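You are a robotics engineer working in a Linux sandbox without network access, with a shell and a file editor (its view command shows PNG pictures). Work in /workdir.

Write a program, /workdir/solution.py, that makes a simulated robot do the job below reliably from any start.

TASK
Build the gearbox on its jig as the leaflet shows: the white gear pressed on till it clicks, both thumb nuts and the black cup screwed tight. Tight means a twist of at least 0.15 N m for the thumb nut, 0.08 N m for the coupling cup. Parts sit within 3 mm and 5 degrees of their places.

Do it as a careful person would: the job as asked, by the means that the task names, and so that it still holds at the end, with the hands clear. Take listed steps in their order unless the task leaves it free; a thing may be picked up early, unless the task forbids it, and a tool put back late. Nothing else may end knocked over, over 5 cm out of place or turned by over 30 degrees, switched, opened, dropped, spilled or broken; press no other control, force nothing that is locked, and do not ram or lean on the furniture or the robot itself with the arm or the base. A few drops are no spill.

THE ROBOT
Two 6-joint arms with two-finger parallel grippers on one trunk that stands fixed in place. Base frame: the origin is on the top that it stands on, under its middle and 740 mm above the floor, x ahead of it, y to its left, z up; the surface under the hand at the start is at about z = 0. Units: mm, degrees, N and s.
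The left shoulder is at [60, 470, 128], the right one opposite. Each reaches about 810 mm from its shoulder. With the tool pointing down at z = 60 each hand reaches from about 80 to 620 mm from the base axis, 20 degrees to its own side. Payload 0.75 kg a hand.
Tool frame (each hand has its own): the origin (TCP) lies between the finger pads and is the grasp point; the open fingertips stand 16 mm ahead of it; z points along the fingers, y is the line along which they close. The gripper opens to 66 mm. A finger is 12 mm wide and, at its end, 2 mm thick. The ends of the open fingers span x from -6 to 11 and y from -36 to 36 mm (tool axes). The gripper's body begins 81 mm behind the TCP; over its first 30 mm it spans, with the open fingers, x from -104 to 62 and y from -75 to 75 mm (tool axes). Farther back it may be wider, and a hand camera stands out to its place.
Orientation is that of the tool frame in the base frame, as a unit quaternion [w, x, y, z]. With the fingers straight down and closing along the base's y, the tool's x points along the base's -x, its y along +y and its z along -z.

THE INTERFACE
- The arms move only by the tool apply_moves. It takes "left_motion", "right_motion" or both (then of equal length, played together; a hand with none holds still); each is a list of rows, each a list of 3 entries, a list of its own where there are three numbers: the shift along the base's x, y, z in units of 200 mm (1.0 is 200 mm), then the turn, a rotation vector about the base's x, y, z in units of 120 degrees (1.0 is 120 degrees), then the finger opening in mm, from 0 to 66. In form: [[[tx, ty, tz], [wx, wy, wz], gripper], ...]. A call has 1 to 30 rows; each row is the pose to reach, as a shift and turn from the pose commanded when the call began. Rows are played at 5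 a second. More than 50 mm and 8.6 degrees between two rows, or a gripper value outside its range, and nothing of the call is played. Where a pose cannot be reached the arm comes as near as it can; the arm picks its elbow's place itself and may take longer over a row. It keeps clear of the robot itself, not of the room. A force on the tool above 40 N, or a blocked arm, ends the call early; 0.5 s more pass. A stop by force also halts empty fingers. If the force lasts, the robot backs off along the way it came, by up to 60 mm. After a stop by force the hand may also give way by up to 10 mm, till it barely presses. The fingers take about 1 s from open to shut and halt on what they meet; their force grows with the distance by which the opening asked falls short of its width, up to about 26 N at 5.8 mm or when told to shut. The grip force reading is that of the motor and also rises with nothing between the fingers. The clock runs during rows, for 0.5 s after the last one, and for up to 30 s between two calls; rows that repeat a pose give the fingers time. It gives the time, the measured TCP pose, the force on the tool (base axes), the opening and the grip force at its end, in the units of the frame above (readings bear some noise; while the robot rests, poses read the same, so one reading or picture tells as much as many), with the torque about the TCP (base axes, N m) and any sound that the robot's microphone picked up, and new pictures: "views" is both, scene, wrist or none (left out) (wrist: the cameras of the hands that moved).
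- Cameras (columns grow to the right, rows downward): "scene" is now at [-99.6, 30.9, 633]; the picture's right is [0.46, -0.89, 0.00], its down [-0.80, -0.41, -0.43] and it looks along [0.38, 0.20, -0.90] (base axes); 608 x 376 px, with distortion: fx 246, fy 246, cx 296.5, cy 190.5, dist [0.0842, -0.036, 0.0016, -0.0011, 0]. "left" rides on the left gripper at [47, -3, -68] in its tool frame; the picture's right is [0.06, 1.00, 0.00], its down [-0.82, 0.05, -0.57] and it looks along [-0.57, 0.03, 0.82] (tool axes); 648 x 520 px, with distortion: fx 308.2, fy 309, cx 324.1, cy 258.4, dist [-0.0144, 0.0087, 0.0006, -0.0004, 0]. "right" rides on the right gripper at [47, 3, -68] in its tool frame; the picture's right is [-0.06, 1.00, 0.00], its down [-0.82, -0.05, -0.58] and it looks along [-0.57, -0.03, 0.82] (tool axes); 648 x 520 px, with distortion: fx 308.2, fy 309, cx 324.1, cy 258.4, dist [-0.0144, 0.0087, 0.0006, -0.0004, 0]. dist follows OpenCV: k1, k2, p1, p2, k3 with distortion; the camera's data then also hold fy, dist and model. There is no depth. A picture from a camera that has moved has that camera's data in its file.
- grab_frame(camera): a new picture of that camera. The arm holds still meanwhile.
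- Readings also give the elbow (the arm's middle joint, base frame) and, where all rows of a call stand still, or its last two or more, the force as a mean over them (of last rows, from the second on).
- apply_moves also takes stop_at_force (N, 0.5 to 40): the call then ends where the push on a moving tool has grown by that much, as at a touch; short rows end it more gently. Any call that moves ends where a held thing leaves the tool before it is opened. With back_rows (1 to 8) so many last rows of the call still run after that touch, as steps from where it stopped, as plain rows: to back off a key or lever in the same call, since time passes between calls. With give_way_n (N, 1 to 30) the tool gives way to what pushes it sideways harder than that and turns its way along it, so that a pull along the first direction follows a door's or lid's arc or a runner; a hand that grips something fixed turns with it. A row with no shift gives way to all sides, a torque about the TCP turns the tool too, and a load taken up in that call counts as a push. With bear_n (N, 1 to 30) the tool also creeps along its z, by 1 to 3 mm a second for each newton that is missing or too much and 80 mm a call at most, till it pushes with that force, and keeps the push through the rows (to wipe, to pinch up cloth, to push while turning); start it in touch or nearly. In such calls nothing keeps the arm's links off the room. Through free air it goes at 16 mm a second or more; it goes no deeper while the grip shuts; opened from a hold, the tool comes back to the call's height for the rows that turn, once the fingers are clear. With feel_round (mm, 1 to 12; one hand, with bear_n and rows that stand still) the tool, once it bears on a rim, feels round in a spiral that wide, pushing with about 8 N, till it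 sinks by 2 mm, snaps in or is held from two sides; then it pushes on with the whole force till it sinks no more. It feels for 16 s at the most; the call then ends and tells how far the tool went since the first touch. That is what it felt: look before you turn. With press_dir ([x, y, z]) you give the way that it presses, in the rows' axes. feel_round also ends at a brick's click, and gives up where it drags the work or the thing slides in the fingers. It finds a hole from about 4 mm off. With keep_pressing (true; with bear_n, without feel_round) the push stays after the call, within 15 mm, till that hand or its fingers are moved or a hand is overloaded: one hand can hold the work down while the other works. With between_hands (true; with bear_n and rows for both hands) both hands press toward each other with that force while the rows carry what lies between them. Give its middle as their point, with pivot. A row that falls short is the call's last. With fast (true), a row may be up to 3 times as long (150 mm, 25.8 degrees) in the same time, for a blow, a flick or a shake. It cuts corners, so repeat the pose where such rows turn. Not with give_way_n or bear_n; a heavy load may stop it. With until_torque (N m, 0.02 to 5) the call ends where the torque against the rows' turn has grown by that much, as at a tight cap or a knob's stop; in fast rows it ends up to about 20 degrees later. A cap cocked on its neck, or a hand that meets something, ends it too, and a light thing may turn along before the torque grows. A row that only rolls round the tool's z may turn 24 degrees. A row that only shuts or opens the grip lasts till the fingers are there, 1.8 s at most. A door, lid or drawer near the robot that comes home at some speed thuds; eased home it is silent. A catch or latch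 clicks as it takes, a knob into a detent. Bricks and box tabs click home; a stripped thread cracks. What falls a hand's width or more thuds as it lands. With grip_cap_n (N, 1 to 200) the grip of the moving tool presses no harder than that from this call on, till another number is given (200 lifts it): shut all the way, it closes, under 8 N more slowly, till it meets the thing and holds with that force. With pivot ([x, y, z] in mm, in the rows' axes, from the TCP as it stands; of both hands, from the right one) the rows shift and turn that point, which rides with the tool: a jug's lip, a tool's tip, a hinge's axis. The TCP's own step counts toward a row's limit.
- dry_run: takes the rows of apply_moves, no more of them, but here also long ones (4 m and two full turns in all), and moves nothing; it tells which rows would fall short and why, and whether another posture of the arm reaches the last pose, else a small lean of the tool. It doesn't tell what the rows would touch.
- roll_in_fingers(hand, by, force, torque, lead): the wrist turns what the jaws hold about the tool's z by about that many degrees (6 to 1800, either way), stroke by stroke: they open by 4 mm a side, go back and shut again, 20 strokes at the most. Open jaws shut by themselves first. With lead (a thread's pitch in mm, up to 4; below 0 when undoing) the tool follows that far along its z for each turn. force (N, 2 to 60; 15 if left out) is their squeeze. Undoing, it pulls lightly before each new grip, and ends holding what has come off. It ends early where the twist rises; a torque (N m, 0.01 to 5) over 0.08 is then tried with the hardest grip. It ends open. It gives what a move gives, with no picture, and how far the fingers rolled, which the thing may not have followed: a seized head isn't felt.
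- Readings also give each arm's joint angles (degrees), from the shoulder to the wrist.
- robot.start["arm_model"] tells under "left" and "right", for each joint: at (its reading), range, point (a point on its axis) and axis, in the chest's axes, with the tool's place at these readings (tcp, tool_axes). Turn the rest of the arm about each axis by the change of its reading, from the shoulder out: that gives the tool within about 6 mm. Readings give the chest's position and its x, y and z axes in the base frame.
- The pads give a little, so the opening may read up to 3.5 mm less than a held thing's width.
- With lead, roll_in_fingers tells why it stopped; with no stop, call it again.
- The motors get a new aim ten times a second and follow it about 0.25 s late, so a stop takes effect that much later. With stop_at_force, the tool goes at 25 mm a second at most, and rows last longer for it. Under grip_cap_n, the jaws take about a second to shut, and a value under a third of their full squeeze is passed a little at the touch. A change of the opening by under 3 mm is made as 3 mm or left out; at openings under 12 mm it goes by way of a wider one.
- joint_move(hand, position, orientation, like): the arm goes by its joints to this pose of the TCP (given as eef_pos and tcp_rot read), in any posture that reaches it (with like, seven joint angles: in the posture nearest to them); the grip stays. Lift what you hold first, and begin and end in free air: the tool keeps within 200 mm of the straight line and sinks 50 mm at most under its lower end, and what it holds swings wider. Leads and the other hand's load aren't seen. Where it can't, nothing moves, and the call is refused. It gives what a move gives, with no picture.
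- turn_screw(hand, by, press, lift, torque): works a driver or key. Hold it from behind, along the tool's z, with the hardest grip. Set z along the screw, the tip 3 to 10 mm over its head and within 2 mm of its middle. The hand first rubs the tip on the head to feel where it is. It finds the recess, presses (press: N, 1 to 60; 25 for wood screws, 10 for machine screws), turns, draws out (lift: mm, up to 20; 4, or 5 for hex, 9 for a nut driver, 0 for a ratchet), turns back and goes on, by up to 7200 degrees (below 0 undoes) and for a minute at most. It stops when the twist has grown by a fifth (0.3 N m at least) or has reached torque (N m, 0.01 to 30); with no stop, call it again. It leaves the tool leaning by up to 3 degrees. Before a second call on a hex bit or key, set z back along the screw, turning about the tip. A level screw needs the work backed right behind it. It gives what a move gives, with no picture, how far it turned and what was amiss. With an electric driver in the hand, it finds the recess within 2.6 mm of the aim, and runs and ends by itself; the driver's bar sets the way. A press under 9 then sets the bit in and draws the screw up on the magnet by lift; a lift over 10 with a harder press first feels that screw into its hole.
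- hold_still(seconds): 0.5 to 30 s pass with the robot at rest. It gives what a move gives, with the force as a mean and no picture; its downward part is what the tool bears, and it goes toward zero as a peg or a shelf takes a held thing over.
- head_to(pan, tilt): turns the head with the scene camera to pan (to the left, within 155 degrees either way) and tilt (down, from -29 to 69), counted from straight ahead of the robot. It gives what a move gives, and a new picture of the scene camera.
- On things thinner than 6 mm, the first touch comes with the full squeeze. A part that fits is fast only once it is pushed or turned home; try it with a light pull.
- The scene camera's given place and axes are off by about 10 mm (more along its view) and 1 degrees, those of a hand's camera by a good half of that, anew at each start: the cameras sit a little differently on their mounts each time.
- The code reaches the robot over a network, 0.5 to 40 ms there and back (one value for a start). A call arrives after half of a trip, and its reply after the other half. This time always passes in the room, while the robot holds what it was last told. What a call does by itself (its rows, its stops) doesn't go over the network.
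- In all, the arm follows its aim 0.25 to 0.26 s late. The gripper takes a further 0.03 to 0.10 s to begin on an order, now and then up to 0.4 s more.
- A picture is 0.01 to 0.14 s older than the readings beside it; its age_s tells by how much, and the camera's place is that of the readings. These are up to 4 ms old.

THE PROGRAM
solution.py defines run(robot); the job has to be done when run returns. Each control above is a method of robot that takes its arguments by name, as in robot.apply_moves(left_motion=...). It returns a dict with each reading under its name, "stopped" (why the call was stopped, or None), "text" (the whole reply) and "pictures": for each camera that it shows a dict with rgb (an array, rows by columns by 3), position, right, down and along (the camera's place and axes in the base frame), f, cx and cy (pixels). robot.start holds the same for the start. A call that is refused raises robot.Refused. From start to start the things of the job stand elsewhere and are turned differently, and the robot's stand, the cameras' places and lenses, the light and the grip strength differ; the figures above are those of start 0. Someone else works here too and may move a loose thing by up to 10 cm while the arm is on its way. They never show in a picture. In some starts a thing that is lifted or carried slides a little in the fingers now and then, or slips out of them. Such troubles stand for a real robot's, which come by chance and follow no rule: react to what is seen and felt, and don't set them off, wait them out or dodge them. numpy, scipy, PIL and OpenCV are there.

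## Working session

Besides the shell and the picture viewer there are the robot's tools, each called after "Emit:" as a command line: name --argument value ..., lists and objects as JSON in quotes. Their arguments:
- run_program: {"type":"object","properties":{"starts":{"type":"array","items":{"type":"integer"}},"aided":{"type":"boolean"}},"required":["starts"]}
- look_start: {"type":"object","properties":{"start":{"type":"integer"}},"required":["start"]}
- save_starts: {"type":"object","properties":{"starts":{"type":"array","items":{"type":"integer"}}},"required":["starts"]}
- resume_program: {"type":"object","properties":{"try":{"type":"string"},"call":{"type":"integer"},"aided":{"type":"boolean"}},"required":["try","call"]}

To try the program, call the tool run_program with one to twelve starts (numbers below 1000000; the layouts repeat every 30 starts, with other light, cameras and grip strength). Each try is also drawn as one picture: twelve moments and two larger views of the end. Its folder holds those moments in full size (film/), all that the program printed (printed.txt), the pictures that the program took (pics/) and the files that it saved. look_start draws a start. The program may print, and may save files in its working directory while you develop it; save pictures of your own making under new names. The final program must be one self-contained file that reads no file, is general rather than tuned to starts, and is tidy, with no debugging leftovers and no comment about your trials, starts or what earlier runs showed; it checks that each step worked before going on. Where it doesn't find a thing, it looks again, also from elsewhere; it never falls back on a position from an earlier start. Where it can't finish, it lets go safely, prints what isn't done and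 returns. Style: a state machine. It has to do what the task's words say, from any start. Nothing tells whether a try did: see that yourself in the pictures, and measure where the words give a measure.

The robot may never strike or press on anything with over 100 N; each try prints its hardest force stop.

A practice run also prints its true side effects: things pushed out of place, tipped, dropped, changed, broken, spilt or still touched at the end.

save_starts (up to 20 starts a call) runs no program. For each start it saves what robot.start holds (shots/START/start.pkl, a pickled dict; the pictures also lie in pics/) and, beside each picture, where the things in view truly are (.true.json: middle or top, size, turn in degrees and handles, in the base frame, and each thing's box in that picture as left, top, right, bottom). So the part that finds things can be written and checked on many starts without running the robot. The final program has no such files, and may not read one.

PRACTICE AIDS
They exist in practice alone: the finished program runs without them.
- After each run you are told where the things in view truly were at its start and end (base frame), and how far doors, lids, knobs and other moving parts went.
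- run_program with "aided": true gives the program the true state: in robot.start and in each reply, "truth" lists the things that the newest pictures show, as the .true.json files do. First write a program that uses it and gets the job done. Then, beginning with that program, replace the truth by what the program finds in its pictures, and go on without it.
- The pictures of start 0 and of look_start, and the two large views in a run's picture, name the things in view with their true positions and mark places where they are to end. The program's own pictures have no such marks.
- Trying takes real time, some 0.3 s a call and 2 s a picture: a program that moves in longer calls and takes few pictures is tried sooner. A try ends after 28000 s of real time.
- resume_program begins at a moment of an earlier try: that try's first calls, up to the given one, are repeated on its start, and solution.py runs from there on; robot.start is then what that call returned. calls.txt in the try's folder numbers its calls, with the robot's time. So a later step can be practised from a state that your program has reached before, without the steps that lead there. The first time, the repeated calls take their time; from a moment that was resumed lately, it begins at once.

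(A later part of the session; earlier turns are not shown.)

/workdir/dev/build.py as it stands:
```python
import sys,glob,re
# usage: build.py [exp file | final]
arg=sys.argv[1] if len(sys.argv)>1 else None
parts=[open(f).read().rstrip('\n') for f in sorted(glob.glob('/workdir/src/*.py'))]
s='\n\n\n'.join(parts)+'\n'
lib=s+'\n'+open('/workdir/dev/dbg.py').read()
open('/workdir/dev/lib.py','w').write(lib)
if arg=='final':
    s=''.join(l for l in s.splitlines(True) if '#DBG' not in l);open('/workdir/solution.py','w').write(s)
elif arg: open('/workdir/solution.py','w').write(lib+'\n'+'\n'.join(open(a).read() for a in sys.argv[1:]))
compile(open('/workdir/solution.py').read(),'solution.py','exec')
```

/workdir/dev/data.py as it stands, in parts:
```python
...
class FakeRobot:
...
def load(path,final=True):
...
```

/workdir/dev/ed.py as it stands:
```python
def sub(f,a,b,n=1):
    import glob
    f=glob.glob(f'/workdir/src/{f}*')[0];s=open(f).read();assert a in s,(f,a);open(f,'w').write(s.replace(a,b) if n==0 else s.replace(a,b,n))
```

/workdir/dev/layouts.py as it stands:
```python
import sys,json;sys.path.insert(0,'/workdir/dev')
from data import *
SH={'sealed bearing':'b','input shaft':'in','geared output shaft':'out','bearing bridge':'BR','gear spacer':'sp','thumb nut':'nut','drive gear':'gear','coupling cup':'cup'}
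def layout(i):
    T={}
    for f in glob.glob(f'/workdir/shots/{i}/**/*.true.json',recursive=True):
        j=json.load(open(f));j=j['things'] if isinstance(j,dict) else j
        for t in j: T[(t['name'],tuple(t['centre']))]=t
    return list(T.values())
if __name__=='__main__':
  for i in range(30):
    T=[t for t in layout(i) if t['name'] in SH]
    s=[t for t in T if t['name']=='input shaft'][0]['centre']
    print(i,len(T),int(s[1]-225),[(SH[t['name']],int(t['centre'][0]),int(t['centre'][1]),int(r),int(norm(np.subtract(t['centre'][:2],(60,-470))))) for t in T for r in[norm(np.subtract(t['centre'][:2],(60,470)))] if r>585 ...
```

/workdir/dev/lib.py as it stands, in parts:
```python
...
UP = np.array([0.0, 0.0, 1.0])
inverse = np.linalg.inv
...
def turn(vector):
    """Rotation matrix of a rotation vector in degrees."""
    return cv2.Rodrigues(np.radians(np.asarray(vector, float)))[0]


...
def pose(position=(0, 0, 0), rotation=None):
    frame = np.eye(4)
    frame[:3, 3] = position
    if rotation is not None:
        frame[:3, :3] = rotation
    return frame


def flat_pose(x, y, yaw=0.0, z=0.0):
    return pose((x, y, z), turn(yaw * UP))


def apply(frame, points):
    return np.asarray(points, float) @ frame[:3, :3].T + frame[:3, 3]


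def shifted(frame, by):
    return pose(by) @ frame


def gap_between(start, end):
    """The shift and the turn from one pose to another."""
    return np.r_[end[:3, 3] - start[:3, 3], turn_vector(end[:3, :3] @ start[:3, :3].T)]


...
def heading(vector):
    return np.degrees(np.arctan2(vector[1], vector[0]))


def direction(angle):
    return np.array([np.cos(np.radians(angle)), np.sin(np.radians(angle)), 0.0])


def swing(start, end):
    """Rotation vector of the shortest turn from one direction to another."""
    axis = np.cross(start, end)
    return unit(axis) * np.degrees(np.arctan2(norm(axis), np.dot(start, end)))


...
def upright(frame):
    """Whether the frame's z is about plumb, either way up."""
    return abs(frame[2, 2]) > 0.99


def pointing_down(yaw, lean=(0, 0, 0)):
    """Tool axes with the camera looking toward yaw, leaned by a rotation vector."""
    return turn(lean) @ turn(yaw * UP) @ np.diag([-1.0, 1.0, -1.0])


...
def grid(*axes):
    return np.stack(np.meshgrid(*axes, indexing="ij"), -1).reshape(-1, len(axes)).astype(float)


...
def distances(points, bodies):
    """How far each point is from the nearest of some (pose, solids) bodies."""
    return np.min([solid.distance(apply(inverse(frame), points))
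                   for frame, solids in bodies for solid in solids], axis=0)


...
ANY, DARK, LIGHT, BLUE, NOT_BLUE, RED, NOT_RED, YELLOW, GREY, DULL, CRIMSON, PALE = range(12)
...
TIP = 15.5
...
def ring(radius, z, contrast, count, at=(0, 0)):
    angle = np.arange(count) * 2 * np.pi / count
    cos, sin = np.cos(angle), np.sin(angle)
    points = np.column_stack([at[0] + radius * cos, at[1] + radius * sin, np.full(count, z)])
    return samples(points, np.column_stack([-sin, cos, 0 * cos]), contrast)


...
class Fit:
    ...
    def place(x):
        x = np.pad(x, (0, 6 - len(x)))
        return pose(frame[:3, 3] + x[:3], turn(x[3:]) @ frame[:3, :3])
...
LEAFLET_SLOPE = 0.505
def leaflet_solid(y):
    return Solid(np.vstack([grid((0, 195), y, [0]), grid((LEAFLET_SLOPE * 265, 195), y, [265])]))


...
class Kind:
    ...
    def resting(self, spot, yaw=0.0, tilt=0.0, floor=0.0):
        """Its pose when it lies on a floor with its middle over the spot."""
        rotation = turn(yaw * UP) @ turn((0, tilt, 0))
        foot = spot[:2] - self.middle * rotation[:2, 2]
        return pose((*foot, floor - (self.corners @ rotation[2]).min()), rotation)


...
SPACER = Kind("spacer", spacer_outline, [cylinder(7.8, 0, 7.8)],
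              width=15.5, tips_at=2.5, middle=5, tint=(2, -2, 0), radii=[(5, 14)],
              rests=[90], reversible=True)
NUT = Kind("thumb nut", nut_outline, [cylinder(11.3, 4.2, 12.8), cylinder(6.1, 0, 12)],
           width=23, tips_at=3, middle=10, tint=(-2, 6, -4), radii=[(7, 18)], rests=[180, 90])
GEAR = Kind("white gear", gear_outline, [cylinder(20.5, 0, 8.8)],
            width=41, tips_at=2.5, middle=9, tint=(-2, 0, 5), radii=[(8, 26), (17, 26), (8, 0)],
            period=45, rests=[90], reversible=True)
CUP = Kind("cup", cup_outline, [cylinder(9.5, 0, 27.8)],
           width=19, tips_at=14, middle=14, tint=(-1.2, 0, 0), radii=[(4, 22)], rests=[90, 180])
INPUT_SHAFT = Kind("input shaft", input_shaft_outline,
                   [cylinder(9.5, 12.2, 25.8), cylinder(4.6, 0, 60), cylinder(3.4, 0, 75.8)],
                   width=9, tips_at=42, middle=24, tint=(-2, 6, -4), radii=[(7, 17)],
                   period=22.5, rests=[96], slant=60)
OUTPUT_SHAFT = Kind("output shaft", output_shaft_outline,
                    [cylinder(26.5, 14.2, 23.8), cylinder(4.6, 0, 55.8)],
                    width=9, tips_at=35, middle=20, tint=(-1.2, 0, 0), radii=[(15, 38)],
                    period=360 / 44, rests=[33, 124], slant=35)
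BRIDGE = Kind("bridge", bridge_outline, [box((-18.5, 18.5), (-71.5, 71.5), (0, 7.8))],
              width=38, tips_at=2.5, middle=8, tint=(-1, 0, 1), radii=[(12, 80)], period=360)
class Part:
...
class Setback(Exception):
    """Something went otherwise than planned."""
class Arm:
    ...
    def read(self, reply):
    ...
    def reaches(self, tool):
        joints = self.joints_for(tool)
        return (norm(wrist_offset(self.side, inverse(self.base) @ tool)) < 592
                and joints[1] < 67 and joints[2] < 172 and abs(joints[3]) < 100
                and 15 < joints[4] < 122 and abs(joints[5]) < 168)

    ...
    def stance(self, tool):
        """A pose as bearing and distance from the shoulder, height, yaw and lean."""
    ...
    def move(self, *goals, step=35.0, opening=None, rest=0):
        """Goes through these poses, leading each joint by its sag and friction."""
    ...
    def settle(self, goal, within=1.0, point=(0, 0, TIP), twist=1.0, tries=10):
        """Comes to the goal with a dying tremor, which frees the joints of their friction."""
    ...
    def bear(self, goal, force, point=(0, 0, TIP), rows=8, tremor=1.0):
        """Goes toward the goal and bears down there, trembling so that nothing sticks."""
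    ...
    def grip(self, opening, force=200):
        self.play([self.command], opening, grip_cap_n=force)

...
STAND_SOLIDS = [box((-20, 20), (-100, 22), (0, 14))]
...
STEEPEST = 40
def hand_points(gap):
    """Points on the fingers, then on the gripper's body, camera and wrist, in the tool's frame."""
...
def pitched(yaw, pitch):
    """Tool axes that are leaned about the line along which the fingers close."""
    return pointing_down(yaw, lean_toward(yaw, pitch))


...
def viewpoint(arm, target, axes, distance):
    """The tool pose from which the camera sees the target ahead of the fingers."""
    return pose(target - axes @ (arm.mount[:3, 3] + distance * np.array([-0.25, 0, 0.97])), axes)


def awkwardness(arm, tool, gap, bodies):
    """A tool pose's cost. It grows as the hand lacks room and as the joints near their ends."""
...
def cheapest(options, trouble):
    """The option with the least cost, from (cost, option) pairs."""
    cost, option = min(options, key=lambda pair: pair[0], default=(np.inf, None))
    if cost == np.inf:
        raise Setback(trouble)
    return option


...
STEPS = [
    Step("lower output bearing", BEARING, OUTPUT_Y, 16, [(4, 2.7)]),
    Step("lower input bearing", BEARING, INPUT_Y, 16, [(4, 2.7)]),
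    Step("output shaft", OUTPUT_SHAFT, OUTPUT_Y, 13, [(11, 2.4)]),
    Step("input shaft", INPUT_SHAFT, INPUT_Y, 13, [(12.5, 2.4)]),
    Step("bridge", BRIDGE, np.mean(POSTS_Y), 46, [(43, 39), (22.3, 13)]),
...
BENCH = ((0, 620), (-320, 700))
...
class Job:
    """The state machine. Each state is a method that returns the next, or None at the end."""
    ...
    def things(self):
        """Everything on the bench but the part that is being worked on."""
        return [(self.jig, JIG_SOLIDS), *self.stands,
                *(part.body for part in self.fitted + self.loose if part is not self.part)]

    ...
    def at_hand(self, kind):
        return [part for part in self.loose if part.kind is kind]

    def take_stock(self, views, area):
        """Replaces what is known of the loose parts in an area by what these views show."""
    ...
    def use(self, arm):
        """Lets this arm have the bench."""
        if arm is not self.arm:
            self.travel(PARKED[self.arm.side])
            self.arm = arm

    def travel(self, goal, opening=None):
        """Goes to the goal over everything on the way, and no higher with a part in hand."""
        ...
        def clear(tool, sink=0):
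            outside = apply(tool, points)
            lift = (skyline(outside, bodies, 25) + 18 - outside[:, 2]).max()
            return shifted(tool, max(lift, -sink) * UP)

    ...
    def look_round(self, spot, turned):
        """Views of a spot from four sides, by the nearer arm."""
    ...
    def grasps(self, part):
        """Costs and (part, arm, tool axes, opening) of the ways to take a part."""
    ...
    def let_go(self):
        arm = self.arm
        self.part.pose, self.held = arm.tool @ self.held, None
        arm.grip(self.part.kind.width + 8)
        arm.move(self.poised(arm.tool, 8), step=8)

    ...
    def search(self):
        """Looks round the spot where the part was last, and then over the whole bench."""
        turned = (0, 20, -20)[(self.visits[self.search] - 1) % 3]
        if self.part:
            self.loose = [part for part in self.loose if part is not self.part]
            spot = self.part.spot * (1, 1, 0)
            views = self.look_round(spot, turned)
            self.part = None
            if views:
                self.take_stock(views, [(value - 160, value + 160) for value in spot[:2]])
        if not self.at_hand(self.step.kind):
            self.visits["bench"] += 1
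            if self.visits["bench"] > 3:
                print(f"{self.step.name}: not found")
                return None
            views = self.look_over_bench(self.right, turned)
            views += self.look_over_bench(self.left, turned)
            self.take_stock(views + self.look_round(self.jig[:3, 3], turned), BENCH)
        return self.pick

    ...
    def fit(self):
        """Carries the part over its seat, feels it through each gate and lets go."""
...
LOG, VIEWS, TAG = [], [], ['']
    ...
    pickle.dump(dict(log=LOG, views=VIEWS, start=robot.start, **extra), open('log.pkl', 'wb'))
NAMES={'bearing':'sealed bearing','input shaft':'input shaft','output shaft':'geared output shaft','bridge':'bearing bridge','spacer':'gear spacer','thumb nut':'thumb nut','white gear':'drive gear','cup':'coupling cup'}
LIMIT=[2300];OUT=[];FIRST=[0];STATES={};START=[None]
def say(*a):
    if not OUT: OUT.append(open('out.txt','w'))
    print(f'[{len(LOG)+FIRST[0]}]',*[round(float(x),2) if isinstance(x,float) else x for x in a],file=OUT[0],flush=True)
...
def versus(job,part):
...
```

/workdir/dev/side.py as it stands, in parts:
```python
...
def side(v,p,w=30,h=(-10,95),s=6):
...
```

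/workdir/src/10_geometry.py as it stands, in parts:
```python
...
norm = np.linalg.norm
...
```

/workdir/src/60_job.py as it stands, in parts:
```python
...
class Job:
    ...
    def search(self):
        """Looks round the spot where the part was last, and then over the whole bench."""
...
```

View /workdir/v/a.png

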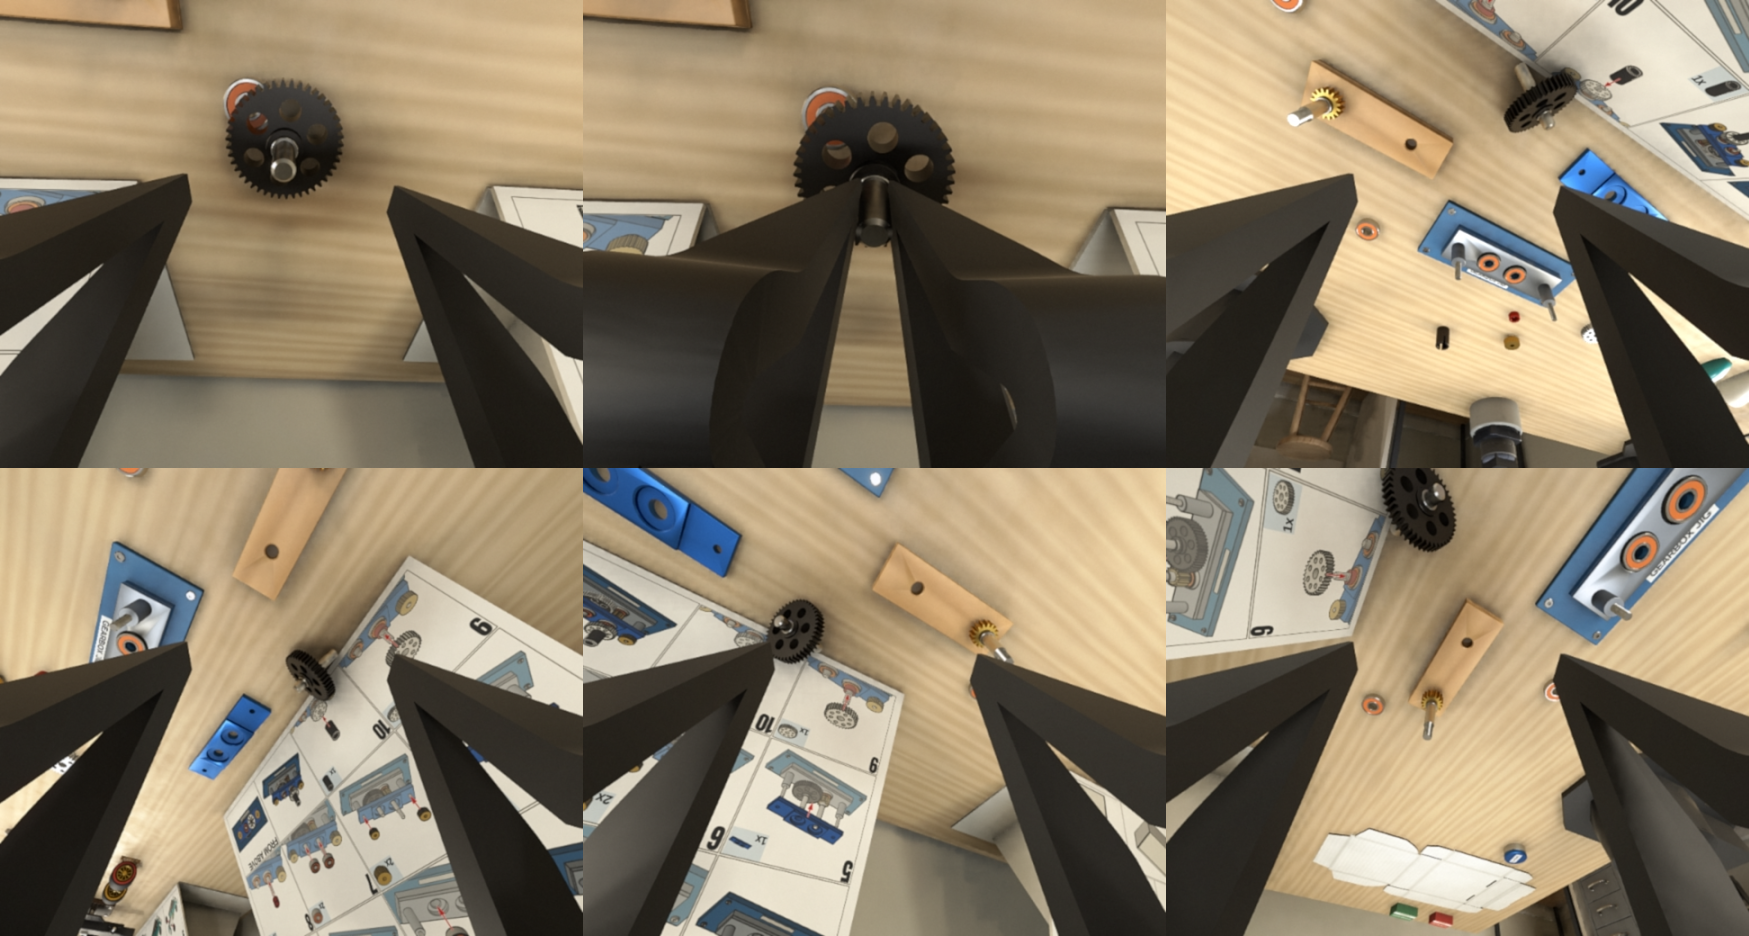

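```bash
cd /workdir; export OMP_NUM_THREADS=1; python - <<'E'
import sys;sys.path.insert(0,'dev')
from ed import sub
sub('35','bore = ring(4.7, 8, DULL, 40)','bore = ring(5.2, 8, DULL, 40)')
sub('20','[-0.85, 1.3, 0], [0.3, 0, -1.5]','[-1, 1.9, 0], [0.3, 0, -1.5]')
import glob,re,collections,numpy as np
D=collections.defaultdict(list)
for f in sorted(glob.glob('runs/03[3-9]_*/out.txt')+glob.glob('runs/04[01]_*/out.txt')):
    tag=''
    for l in open(f):
        if '##' in l: tag=' '.join(l.split()[3:-1])
        m=re.search(r' check \[(.*?)\] (\S+) (\S+) .*err \[(.*?)\] tilt (\d+)',l)
        if m:
            o=np.array(m[1].split(),float);e=np.array(m[4].split(),float)
            if np.linalg.norm(e)<4 and int(m[5])<2: D[tag].append((float(m[3]),np.hypot(*o[:2]),o[2],float(m[2])))
np.set_printoptions(precision=2,suppress=True,linewidth=200)
for k,v in D.items():
    v=np.array(v);h=v[v[:,2]<2.2];print(f'{k:22}',len(v),'sup',np.sort(v[:,0])[[0,1,2,len(v)//2]],'aside',np.sort(v[:,1])[-2:],'high',np.sort(h[:,2])[[0,1,len(h)//2,-2,-1]],'tilt',np.sort(v[:,3])[-2:])
E
cat dev/inject.py; cat dev/fake.py | head -60; sed -n 300,316p src/60_job.py; grep -n "def distances" -A14 src/10_geometry.py; grep -n "def skyline" -A14 src/10_geometry.py
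```

```text
lower output bearing   48 sup [0.82 0.94 0.96 1.  ] aside [0.61 0.62] high [-0.77 -0.74 -0.37 -0.09 -0.05] tilt [1.93 2.12]
lower input bearing    49 sup [0.82 0.93 0.93 1.  ] aside [0.59 0.61] high [-1.   -0.83 -0.26  0.    0.06] tilt [2.63 3.17]
output shaft           48 sup [0.65 0.65 0.66 0.74] aside [0.67 0.67] high [-0.05  0.13  0.39  0.57  0.61] tilt [0.59 0.78]
input shaft            46 sup [0.66 0.71 0.74 0.85] aside [1.06 1.35] high [-0.35 -0.28 -0.05  0.44  0.47] tilt [0.91 0.97]
bridge                 40 sup [0.56 0.59 0.62 0.7 ] aside [0.72 0.95] high [-0.1  -0.05  0.17  0.32  0.33] tilt [1.76 1.93]
first thumb nut        64 sup [0.81 0.81 0.81 0.9 ] aside [1.03 1.2 ] high [-0.49 -0.48  0.07  0.51  1.06] tilt [3.64 6.63]
second thumb nut       62 sup [0.82 0.83 0.84 0.93] aside [0.99 1.31] high [-0.57 -0.42  0.19  0.54  0.58] tilt [5.5  6.54]
upper output bearing   28 sup [0.83 0.9  0.91 0.96] aside [0.7  0.73] high [-0.82 -0.78 -0.14  0.06  0.32] tilt [2.03 3.01]
upper input bearing    27 sup [0.94 0.95 0.96 0.98] aside [0.56 0.79] high [-0.54 -0.51 -0.35 -0.04  0.14] tilt [1.58 2.87]
spacer                 26 sup [0.62 0.62 0.63 0.8 ] aside [0.83 0.92] high [-0.2  -0.17  0.34  1.12  1.15] tilt [6.82 6.92]
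white gear             50 sup [0.83 0.85 0.88 0.99] aside [1.07 1.22] high [-0.06 -0.04  1.47  2.04  2.05] tilt [0.98 1.13]
black cup              50 sup [0.74 0.77 0.78 0.88] aside [1.29 1.43] high [0.13 0.13 0.37 0.6  0.62] tilt [0.89 1.2 ]
LIMIT[0]=3600
CHANCE=dict.fromkeys((s.name for s in STEPS),0.3);CHANCE.update({'output shaft':.6,'input shaft':.6,'bridge':.6,'white gear':.5,'spacer':.4,'black cup':.4})
_fit=Job.fit;DROPPED=set();RNG=[]
def fit(self):
    if not RNG: RNG.append(np.random.default_rng(int(START[0]['pictures']['left']['rgb'].sum())%100000))
    if self.step.name not in DROPPED:
        DROPPED.add(self.step.name);u,f=RNG[0].random(2)
        if u<CHANCE[self.step.name]:
            arm=self.left;goal=carrying(self.step.kind,self.held,shifted(self.seat,(self.step.gates[0][0]+10)*UP),cheapest(self.seating(),''))
            mv=arm.move;arm.move=lambda *g,**k:mv(*g[:max(1,int(f*(len(g)-1)))],**k)
            try: self.travel(goal)
            finally: del arm.move
            say('DROP',self.step.name,(inverse(self.jig)@arm.tool@self.held)[:3,3].round());arm.grip(self.step.kind.width+4);arm.grip(0)
            raise Setback('test drop')
    return _fit(self)
Job.fit=fit
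import sys;sys.path.insert(0,'/workdir/dev')
import lib,os
from layouts import *
os.makedirs(f'/tmp/f{sys.argv[1]}',exist_ok=True);os.chdir(f'/tmp/f{sys.argv[1]}')
BY={v:k for k,v in NAMES.items()}
class Fake:
    class Refused(Exception): pass
    def __init__(s,i):
        s.start=pickle.load(open(f'/workdir/shots/{i}/start.pkl','rb'));s.start.pop('truth',None);s.cmd={};s.gap={'left':66,'right':66};s.t=0;s.worst={};s.q={}
        for side in s.gap: a=Arm(s,side);s.cmd[side]=forward(side,a.command)
    def apply_moves(s,left_motion=None,right_motion=None,**o):
        side='left' if left_motion else 'right';rows=left_motion or right_motion;T0=prev=s.cmd[side];job=s.job;assert len(rows)<=30
        for sh,w,g in rows:
            T=pose(T0[:3,3]+200*np.array(sh),turn(120*np.array(w))@T0[:3,:3]);d=gap_between(prev,T);k=3 if o.get('fast') else 1
            assert norm(d[:3])<50*k and norm(d[3:])<8.6*k and 0<=g<=66,(d,g,TAG);prev=T;q=backward(side,T)
            m=min(69.9-q[1],177-q[2],q[2]-12,125-q[4],q[4]-7,174-abs(q[5]),110-abs(q[3]))
            if m<0: s.worst[side,TAG[0],'joint']=q.round()
            if 1:
                pts=apply(forward(side,q+sag(q)),hand_points(g));c=distances(pts,ROBOT_BODIES+s.walls).min()
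                if c<3: s.worst[side,TAG[0],'room']=min(round(c),s.worst.get((side,TAG[0],'room'),9))
        if 'bear_n' in o: T=shifted(T,-4*UP)
        s.cmd[side]=T;s.gap[side]=g or (job.step.kind.width if side==job.arm.side and 'screw' not in TAG[0] or side=='left' else 39);s.t+=len(rows)*.2+.5
        r=dict(stopped='torque grew' if 'until_torque' in o else None,text='',time=s.t,pictures=s.start['pictures'],left_moment=[0,0,0.35],right_moment=[0,0,0])
        if 'until_torque' in o:
            s.n=getattr(s,'n',0)+1
            pass
        for sd in s.gap:
            q=backward(sd,s.cmd[sd]);q=q+sag(q+sag(q));T=forward(sd,q);x,y,z,w=Rotation.from_matrix(T[:3,:3]).as_quat()
            r.update({sd+'_eef_pos':T[:3,3],sd+'_tcp_rot':[w,x,y,z],sd+'_joint angles':np.insert(q*np.where(MIRRORED&(sd=='left'),-1,1),2,0),sd+'_finger_gap':s.gap[sd],sd+'_wrist_force':[0,0,0]})
        return r
class F:
    def __init__(s,p): s.pose,s.support,s.share,s.x,s.evidence=p,.9,1,np.zeros(7),50
for i in (map(int,sys.argv[1:])):
    T=[t for t in layout(i) if 'leaflet' not in t['name']]+list(json.load(open('/workdir/dev/leaflets.json'))[str(i)].values());sh=[t for t in T if t['name']=='input shaft'][0]['centre'];J=pose((sh[0]-75,sh[1]-225,0))
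    parts=[Part(KINDS[t['name']],KINDS[t['name']].resting(np.array(t['centre']),t['yaw']+90,33*(t['tilt']>9),t['foot_top_z'][0]*(t['tilt']<9))) for t in T if t['name'] in KINDS]
    if len(parts)<12: parts.append(Part(SPACER,pose((508,-45,0))))
    class Cal:
        def __init__(s,a,j): s.jig,s.sights,s.fingers,s.misses,s.x=J,[1]*5,1,abs,0
        add_fingers=add_sight=add_jig=lambda s,v:True
    lib.Calibration=Cal;lib.find_jig=lambda v:F(J);lib.Fit=lambda *a:F(J);lib.fit_part=lambda v,k,g,*a,**kw:F(g);lib.find_parts=lambda k,*a,**kw:[p for p in parts if p.kind is k]
    LF=[t for t in T if t['name']=='gearbox leaflet'][0];lib.find_leaflets=lambda v,j:[(flat_pose(*LF['centre'][:2],LF['yaw']+90)@pose((-100,0,0)),[leaflet_solid((-214,214))]),(J@flat_pose(160,0),[leaflet_solid((-999,-440)),leaflet_solid((400,999))])]
    LOG.clear();VIEWS.clear();OUT.clear();rb=Fake(i);START[0]=rb.start;job=rb.job=Job(rb);t0=time.time()
    rb.walls=[(flat_pose(*t['centre'][:2],t['yaw']+90),[Solid(np.vstack([grid((-96,96),(-210,210),[0]),grid((38,96),(-210,210),[265])]))]) for t in T if 'leaflet' in t['name']]
    op=job.left.bear
    def bear(*a,**k): op(*a,**k);job.left.heard="snap"
    job.left.bear=bear
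    import io,contextlib;b=io.StringIO()
    with contextlib.redirect_stdout(b): job.run()
    L=open('out.txt').read().splitlines();rel=[(L[k-1].split('set_down ')[1].rsplit(' ',1)[0]) for k,l in enumerate(L) if ' down ' in l and 'set_down' in L[k-1]]
    print(i,len(LOG),int(rb.t),int(time.time()-t0),b.getvalue().replace('The gearbox is built.\n','ok')[-200:],rel,rb.worst,flush=True)
            return pose(gear - short * direction(bearing) - axes @ (4, 0, TIP), axes)

        self.travel(shifted(self.left.tool, (0, 60, 40)))
        self.arm = arm
        try:
            self.travel(shifted(toward(80, 60), 90 * UP), OPEN)
            arm.move(shifted(toward(40), 25 * UP), step=10)
            gear = apply(inverse(self.look_at_jig().correction), gear)
            arm.settle(shifted(toward(25), 3 * UP), 2, tries=3)
            short = next((mm for mm in range(16) if arm.joints_for(toward(mm))[1] < 69.5), 16)
            aim = goal = toward(short)
            for _ in range(5):
                arm.move(aim, step=4, rest=2)
                high = (arm.tool - goal)[2, 3]
                say(" reach", gap_between(goal, arm.tool)[:3])  #DBG
                if abs(high - 0.5) < 2.5:
                    break
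141:def distances(points, bodies):
142-    """How far each point is from the nearest of some (pose, solids) bodies."""
143-    return np.min([solid.distance(apply(inverse(frame), points))
144-                   for frame, solids in bodies for solid in solids], axis=0)
145-
146-
147-def skyline(points, bodies, margin):
148-    """The height of the bodies under each point, each ringed by a margin and a slope."""
149-    top = np.zeros(len(points))
150-    for frame, solids in bodies:
151-        for solid in solids:
152-            heights = apply(frame, solid.corners)[:, 2]
153-            level = apply(inverse(frame), points * (1, 1, 0) + heights.mean() * UP)
154-            top = np.maximum(top, heights.max() - 1.5 * (solid.distance(level) - margin).clip(0))
155-    return top
147:def skyline(points, bodies, margin):
148-    """The height of the bodies under each point, each ringed by a margin and a slope."""
149-    top = np.zeros(len(points))
150-    for frame, solids in bodies:
151-        for solid in solids:
152-            heights = apply(frame, solid.corners)[:, 2]
153-            level = apply(inverse(frame), points * (1, 1, 0) + heights.mean() * UP)
154-            top = np.maximum(top, heights.max() - 1.5 * (solid.distance(level) - margin).clip(0))
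155-    return top
```

```bash
cd /workdir; export OMP_NUM_THREADS=1; python - <<'E'
import sys;sys.path.insert(0,'dev')
from ed import sub
sub('50','''    axis, askew = part.pose[:3, 2], np.eye(3)
    if part.kind is BRIDGE:
        askew = askew if upright(part.pose) else turn(swing(UP, axis * np.sign(axis[2])))
        yaws, pitches = heading(askew.T @ part.pose[:3, 1]) + np.array([0, 180]), range(-50, 51, 5)
    elif not upright(part.pose):
        yaws, pitches = heading(axis) + np.array([0, 180]), range(-48, 49, 3)
    else:
        yaws, pitches = range(0, 360, 15), range(-40, 41, 10)
    return [askew @ pitched(yaw, pitch) for yaw in yaws for pitch in pitches]
''','''    axis, leans, both_ways = part.pose[:3, 2], [np.eye(3)], np.array([0, 180])
    if part.kind is BRIDGE:
        leans = leans if upright(part.pose) else [turn(swing(UP, axis * np.sign(axis[2])))]
        yaws, pitches = heading(leans[0].T @ part.pose[:3, 1]) + both_ways, range(-50, 51, 5)
    elif not upright(part.pose):
        leans += [turn(16 * axis), turn(-16 * axis)]
        yaws, pitches = heading(axis) + both_ways, range(-48, 49, 3)
    else:
        yaws, pitches = range(0, 360, 15), range(-40, 41, 10)
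    return [lean @ pitched(yaw, pitch) for lean in leans for yaw in yaws for pitch in pitches]
''')
sub('50','''    lowest = apply(tool, hand_points(kind.width)[:6])[:, 2].min()
''','''    lowest = apply(tool, hand_points(kind.width + 6)[np.r_[:6, 120:126]])[:, 2].min()
''')
sub('60','''                detour += 0.15 * slant + max(0.0, slant - STEEPEST) + 16 * end_on
''','''                detour += 0.15 * slant + max(0.0, slant - STEEPEST) + 16 * end_on
                detour += 50 * abs(axes[2, 1])
''')
sub('60','''        self.part, arm, axes, opening = cheapest(options, "no hand gets at the part")
''','''        if all(cost == np.inf for cost, _ in options):
            return self.drag
        self.part, arm, axes, opening = min(options, key=lambda pair: pair[0])[1]
''')
sub('60','''    def set_down(self):
''','''    def drag(self):
        """Draws a part that the fingers can't get round into the open, under their tips."""
        part, tips, gap = self.part, (4, 0, TIP), 5
        corners, obstacles = apply(part.pose, part.kind.corners), self.obstacles(part.spot)
        top = corners[corners[:, 2] > corners[:, 2].max() - 1.5].mean(0)
        options = []
        for bearing in range(0, 360, 20):
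            pull = 50 * direction(bearing)
            room = sum(min(distances(corners + share * pull, obstacles).min(), 40) / share
                       for share in (0.25, 0.5, 1))
            for yaw, pitch in grid(bearing + np.arange(0, 360, 90), (-15, 0, 15)):
                tool = pose(top - pitched(yaw, pitch) @ tips, pitched(yaw, pitch))
                for arm in (self.left, self.right):
                    cost = sum(awkwardness(arm, end, gap, obstacles)
                               for end in (tool, shifted(tool, pull)))
                    options.append((cost + 0.1 * abs(pitch) - 0.3 * room, (arm, tool, pull)))
        arm, tool, pull = cheapest(options, "no hand gets at the part")
        say(" drag", arm.side, arm.stance(tool).round(), top, pull, *versus(self, part))  #DBG
        self.use(arm)
        self.travel(shifted(tool, 15 * UP), gap)
        arm.settle(shifted(tool, 6 * UP), 1.2, tips, 5, tries=4)
        arm.bear(tool, 3, tips, rows=5)
        say(" on", gap_between(tool, arm.tool)[:3], arm.force)  #DBG
        arm.bear(shifted(tool, pull), 3, tips, rows=14)
        say(" off", gap_between(tool, arm.tool)[:3], arm.force)  #DBG
        arm.move(shifted(arm.tool, 30 * UP), step=8)
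        return self.search

    def set_down(self):
''')
sub('60','''            self.take_stock(views + self.look_round(self.jig[:3, 3], turned), BENCH)
        return self.pick
''','''            self.take_stock(views + self.look_round(self.jig[:3, 3], turned), BENCH)
        seated, found = Part(self.step.kind, self.seat), self.at_hand(self.step.kind)
        at_seat = [part for part in found if norm(part.spot - seated.spot) < 7]
        if 0 < self.visits["doubts"] < 3 and (at_seat or not found):
            self.part, self.loose = seated, [part for part in self.loose if part not in at_seat]
            return self.check
        return self.pick
''')
sub('60','''        """Sees from two sides whether the part sits in its place."""
        arm, step, seat, kind = self.left, self.step, self.seat, self.step.kind
''','''        """Sees from two sides whether the part sits in its place.

        Once a search has led back to the seat, it looks from other sides and asks for less.
        """
        arm, step, seat, kind = self.left, self.step, self.seat, self.step.kind
        doubts = self.visits["doubts"]
''')
sub('60','''            self.travel(viewpoint(arm, seat[:3, 3], pitched(yaw, pitch), 175))
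''','''            self.travel(viewpoint(arm, seat[:3, 3], pitched(yaw + 20 * (doubts % 3), pitch), 175))
''')
sub('60','''            if fit.support > (0.45 if kind.radius > 20 else 0.57):
                break
        else:
            print(f"{step.name}: the part isn't at its seat")
''','''            if fit.support > (0.45 if kind.radius > 20 else 0.58) - 0.06 * (doubts % 3):
                break
        else:
            print(f"{step.name}: the part isn't seen at its seat")
            self.visits["doubts"] += 1
''')
sub('60','''        self.let_go()
        return self.check
''','''        self.let_go()
        self.visits["doubts"] = 0
        return self.check
''')
E
python dev/build.py; cd dev; cat > t32.py <<'E'
from data import *
import json,time
from layouts import *
i=8
T=layout(i);LF=json.load(open('leaflets.json'))[str(i)];LF=[t for t in LF.values() if t['name']=='gearbox leaflet'][0]
sh=[t for t in T if t['name']=='input shaft'][0]['centre'];J=pose((sh[0]-75,sh[1]-225,0))
job=Job(FakeRobot(pickle.load(open(f'/workdir/shots/{i}/start.pkl','rb'))));job.jig=J
F=flat_pose(*LF['centre'][:2],LF['yaw']+90)@pose((-100,0,0));job.leaflets=[(F,[leaflet_solid((-214,214))])];print(F[:3,3],heading(F[:3,0]))
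job.stands=[(pose((*sh[:2],0)),STAND_SOLIDS)]
def best(p):
    o=min(job.grasps(p),key=lambda o:o[0],default=(np.inf,0))
    return '  --   ' if o[0]==np.inf else f'{o[0]:3.0f}{o[1][1].side[0]}{np.degrees(np.arcsin(o[1][2][2,1])):3.0f}'
print([best(Part(OUTPUT_SHAFT,OUTPUT_SHAFT.resting(np.array([496,300,0]),y,124))) for y in range(60,131,10)])
for name,frame,edge in(('leaflet',F@pose((4,60,0)),lambda c:(c[:,0]-LEAFLET_SLOPE*c[:,2]).max()),('jig',J@pose((-38,20,0)),lambda c:c[c[:,2]<9,0].max())):
  for kind,tilt in[(OUTPUT_SHAFT,124),(OUTPUT_SHAFT,33),(INPUT_SHAFT,96),(CUP,90),(SPACER,90),(NUT,90),(NUT,180),(GEAR,0),(BRIDGE,0)]:
    R=[]
    for y in range(0,181,30):
        P=kind.resting(np.zeros(3),y,tilt);R.append(best(Part(kind,frame@pose((-edge(apply(P,kind.corners))-1,0,0))@P)))
    print(name,f'{kind.name:13}{tilt:4}',*R,sep='|',flush=True)
for yaw,pitch in[(-20,20),(0,20),(20,20),(-140,10),(-120,10),(-100,10)]:
    print(yaw,[int(job.left.reaches(viewpoint(job.left,np.array([x,y+dy,z]),pitched(yaw,pitch),175))) for x in(285,335) for y in(120,270) for dy,z in((-60,54),(62,54),(-15,13),(22,79))])
E
time timeout 550 python -u t32.py
```

```text
[509.06 218.51   0.  ] 2.0
['  --   ', '  --   ', '  --   ', '107l 13', ' 88l 13', ' 91l -0', ' 72l -0', ' 72l -0']
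leaflet|output shaft  124|  --   |  --   |  --   | 95l 13| 72l -0| 84l 13| 66l  0
leaflet|output shaft   33| 25l -0| 26l  9| 15l  9| 13l  0|  4l -0|  3l  0|  3l  0
leaflet|input shaft    96|105l -0|106l -0|108l-16|  --   | 31l  0| 43l 16| 42l  0
leaflet|cup            90|117l -0|  --   |  --   |  --   | 60l 16| 53l  0| 27l  0
leaflet|spacer         90|  --   |  --   |  --   |  --   |  --   |  --   | 39l  0
leaflet|thumb nut      90|136l -0|  --   |  --   |  --   |  --   |  --   | 42l  0
leaflet|thumb nut     180|145l -0|145l -0|145l -0|145l -0|145l -0|145l -0|145l -0
leaflet|white gear      0|  5l  0|  5l  0|  5l  0|  5l  0|  5l  0|  5l  0|  5l  0
leaflet|bridge          0|  --   |  3l  0|  3l -0|  3l  0|  4l -0|  4l  0|  --   
jig|output shaft  124| 95l 13| 93l  0|  --   | 79l -0| 79l-13| 79l 13| 66l -0
jig|output shaft   33|  5l  0|  3l -0|  4l -0|  4l  0|  3l -0|  3l  0|  4l  0
jig|input shaft    96| 56l -0| 58l-16| 51l-16| 54l-16| 43l 16| 32l  0| 22l  0
jig|cup            90| 66l -0| 52l 16| 54l 16| 56l 16| 57l-16| 41l  0| 27l -0
jig|spacer         90|129l  0| 60l 16| 57l 16| 60l-16| 81l 16| 56l 16| 40l -0
jig|thumb nut      90| 73l  0| 52l 16| 55l 16| 57l-16| 75l 16| 52l 16| 38l  0
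jig|thumb nut     180|144l -0|144l -0|144l -0|144l -0|144l -0|144l -0|144l -0
jig|white gear      0|  4l  0|  4l  0|  4l  0|  4l  0|  4l  0|  4l  0|  4l  0
jig|bridge          0|  --   |  3l  0|  3l -0|  4l  0|  4l  0|  4l -0|  --   
-20 [1, 1, 1, 1, 1, 1, 1, 1, 1, 1, 1, 1, 1, 1, 1, 1]
0 [1, 1, 1, 1, 1, 1, 1, 1, 1, 1, 1, 1, 1, 1, 1, 1]
20 [1, 1, 1, 1, 1, 1, 1, 1, 1, 1, 1, 1, 1, 1, 1, 1]
-140 [1, 1, 1, 1, 1, 1, 1, 1, 1, 1, 1, 1, 1, 1, 1, 1]
-120 [1, 1, 1, 1, 1, 1, 1, 1, 1, 1, 1, 1, 1, 1, 1, 1]
-100 [1, 1, 1, 1, 1, 1, 1, 1, 1, 1, 1, 1, 1, 1, 1, 1]
real	0m58.991s
user	0m56.526s
sys	0m0.121s
```

```bash
cd /workdir; export OMP_NUM_THREADS=1; python - <<'E'
import sys;sys.path.insert(0,'dev')
from ed import sub
sub('60','''            self.part, self.loose = seated, [part for part in self.loose if part not in at_seat]
''','''            self.part, self.loose = seated, [part for part in self.loose if part not in at_seat]
            self.use(self.left)
            self.travel(pose(seated.spot + 100 * UP, pointing_down(-90)))
''')
sub('60','''        if not self.at_hand(self.step.kind):
            self.visits["bench"] += 1
''','''        if not self.at_hand(self.step.kind) or self.visits[self.search] % 6 == 0:
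            self.visits["bench"] += 1
''')
from layouts import *
c=[t for t in layout(8) if t['name']=='geared output shaft'][0]['centre']
open('dev/inject_drag.py','w').write(f'REAL={list(c)}\n'+'''
LIMIT[0]=900
_fit,_pick,_check,_survey=Job.fit,Job.pick,Job.check,Job.survey;RNG=[];DROPPED=set();DOUBT=[]
def survey(self):
    nxt=_survey(self)
    if not any(t['name']=='geared output shaft' and norm(np.subtract(t['centre'],REAL))<6 for v in VIEWS for t in v['truth'] or []):
        RNG.append(np.random.default_rng(int(START[0]['pictures']['left']['rgb'].sum())%100000))
        self.steps=[STEPS[k] for k in [*RNG[0].permutation([2,3,11,9]),*RNG[0].permutation([4,5,10])]]
        if RNG[0].random()<.3: self.steps.insert(0,STEPS[4]);self.steps.pop(max(k for k,s in enumerate(self.steps) if s is STEPS[4]))
        if RNG[0].random()<.25: self.steps.insert(0,STEPS[0]);DOUBT.append(1)
    return nxt
def check(self):
    if DOUBT: DOUBT.clear();self.visits['doubts']+=1;say('DOUBT');return self.search
    return _check(self)
def pick(self):
    if self.step.name in DROPPED and self.at_hand(self.step.kind):
        p=self.at_hand(self.step.kind)[0];c=min((c for c,_ in self.grasps(p)),default=np.inf);say('COST',c,*versus(self,p),p.pose[:3,2])
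        if not self.visits[self.drag] or (c==np.inf and self.visits[self.drag]<3): return self.drag
        self.steps.pop(0);self.part=None;self.visits,self.tried=Counter(),[]
        return self.pick if self.steps else None
    return _pick(self)
def fit(self):
    if not RNG or self.step is STEPS[0]: return _fit(self)
    arm,kind,R=self.left,self.step.kind,RNG[0];DROPPED.add(self.step.name)
    for k in range(400):
        spot=apply(self.leaflets[0][0],(R.uniform(-25,0)-k/8,R.uniform(-60,170),R.uniform(50,95) if kind is not BRIDGE else 35))
        tool=pose(spot,pitched(R.uniform(0,360),R.choice([-1,1])*R.uniform(35,65)*(kind is not BRIDGE)))
        P=apply(tool@self.held,kind.corners)
        if awkwardness(arm,tool,kind.width+8,self.obstacles(spot))<12 and distances(P,self.obstacles(spot)).min()>3 and P[:,2].min()>8 and distances(P*(1,1,0),self.things()).min()>10: break
    self.travel(tool);say('DROP',self.step.name,(inverse(self.leaflets[0][0])@arm.tool@self.held)[:3,3].round());arm.grip(kind.width+6);arm.move(shifted(arm.tool,(-10,0,30)));arm.grip(0)
    raise Setback('test drop')
Job.fit,Job.pick,Job.check,Job.survey=fit,pick,check,survey
''')
E
python dev/build.py; cd dev; cat >> t32.py <<'E'
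E
cat > t33.py <<'E'
exec(open('t32.py').read().split('def best')[0])
import lib
lib.say=lambda *a:print(*a);lib.versus=lambda *a:()
class Stop(Exception):pass
def use(a): raise Stop
job.use=use
for name,frame,edge in(('leaflet',F@pose((4,60,0)),lambda c:(c[:,0]-LEAFLET_SLOPE*c[:,2]).max()),('jig',J@pose((-38,20,0)),lambda c:c[c[:,2]<9,0].max())):
  for kind,tilt,y in[(OUTPUT_SHAFT,124,60),(INPUT_SHAFT,96,90),(CUP,90,60),(SPACER,90,90),(NUT,90,90),(BRIDGE,0,0)]:
        P=kind.resting(np.zeros(3),y,tilt);job.part=Part(kind,frame@pose((-edge(apply(P,kind.corners))-1,0,0))@P);t=time.time()
        try: job.drag()
        except Exception as e: print(name,kind.name,repr(e),round(time.time()-t,1))
E
timeout 300 python -u t33.py; grep -n "def cylinder" -A6 ../src/10_geometry.py
```

```text
[509.06 218.51   0.  ] 2.0
 drag left [-23. 474. -64.  -0.  -0. -15.   0.] [497.58 286.3   48.42] [-50.   0.   0.]
leaflet output shaft Stop() 0.6
 drag left [ -25.  481.  -94. -160.    5.  -14.    0.] [504.38 270.99  19.68] [-46.98 -17.1    0.  ]
leaflet input shaft Stop() 0.6
 drag left [-24. 478. -93.  -0.  -0. -15.   0.] [498.3  278.08  18.62] [-50.   0.   0.]
leaflet cup Stop() 0.6
 drag left [ -24.  478.  -99. -180.   -0.  -15.    0.] [505.22 277.31  15.29] [-50.   0.   0.]
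leaflet spacer Stop() 0.6
 drag left [ -24.  476.  -92. -180.   -0.  -15.    0.] [503.09 276.84  22.15] [-50.   0.   0.]
leaflet thumb nut Stop() 0.6
 drag left [ -24.  472. -104.   40.   10.  -11.    0.] [491.48 277.93   7.8 ] [-38.3  -32.14   0.  ]
leaflet bridge Stop() 0.6
 drag left [-46. 316. -64. -90.   0.  -0.   0.] [281.72 248.15  48.42] [-50.   0.   0.]
jig output shaft Stop() 0.7
 drag left [-47. 331. -93. -90.   0.  -0.   0.] [286.64 232.61  19.68] [-50.   0.   0.]
jig input shaft Stop() 0.8
 drag left [-47. 322. -94. -90.   0.  -0.   0.] [280.95 239.91  18.62] [-50.   0.   0.]
jig cup Stop() 0.8
 drag left [-46. 328. -97. -90.   0.  -0.   0.] [288.32 238.9   15.29] [-50.   0.   0.]
jig spacer Stop() 0.7
 drag left [-46. 327. -90. -90.   0.  -0.   0.] [286.21 238.5   22.15] [-50.   0.   0.]
jig thumb nut Stop() 0.6
 drag left [ -47.  319. -105.  -90.    0.   -0.    0.] [277.5 240.    7.8] [-50.   0.   0.]
jig bridge Stop() 0.6
136:def cylinder(radius, bottom, top, at=(0, 0)):
137-    rim = [np.add(at, radius * direction(a)[:2]) for a in range(0, 360, 20)]
138-    return Solid([(*p, z) for p in rim for z in (bottom, top)])
139-
140-
141-def distances(points, bodies):
142-    """How far each point is from the nearest of some (pose, solids) bodies."""
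```

```bash
cd /workdir; python dev/build.py dev/inject_drag.py; python -c "import ast;ast.parse(open('solution.py').read())"
```

```text
(no output)
```

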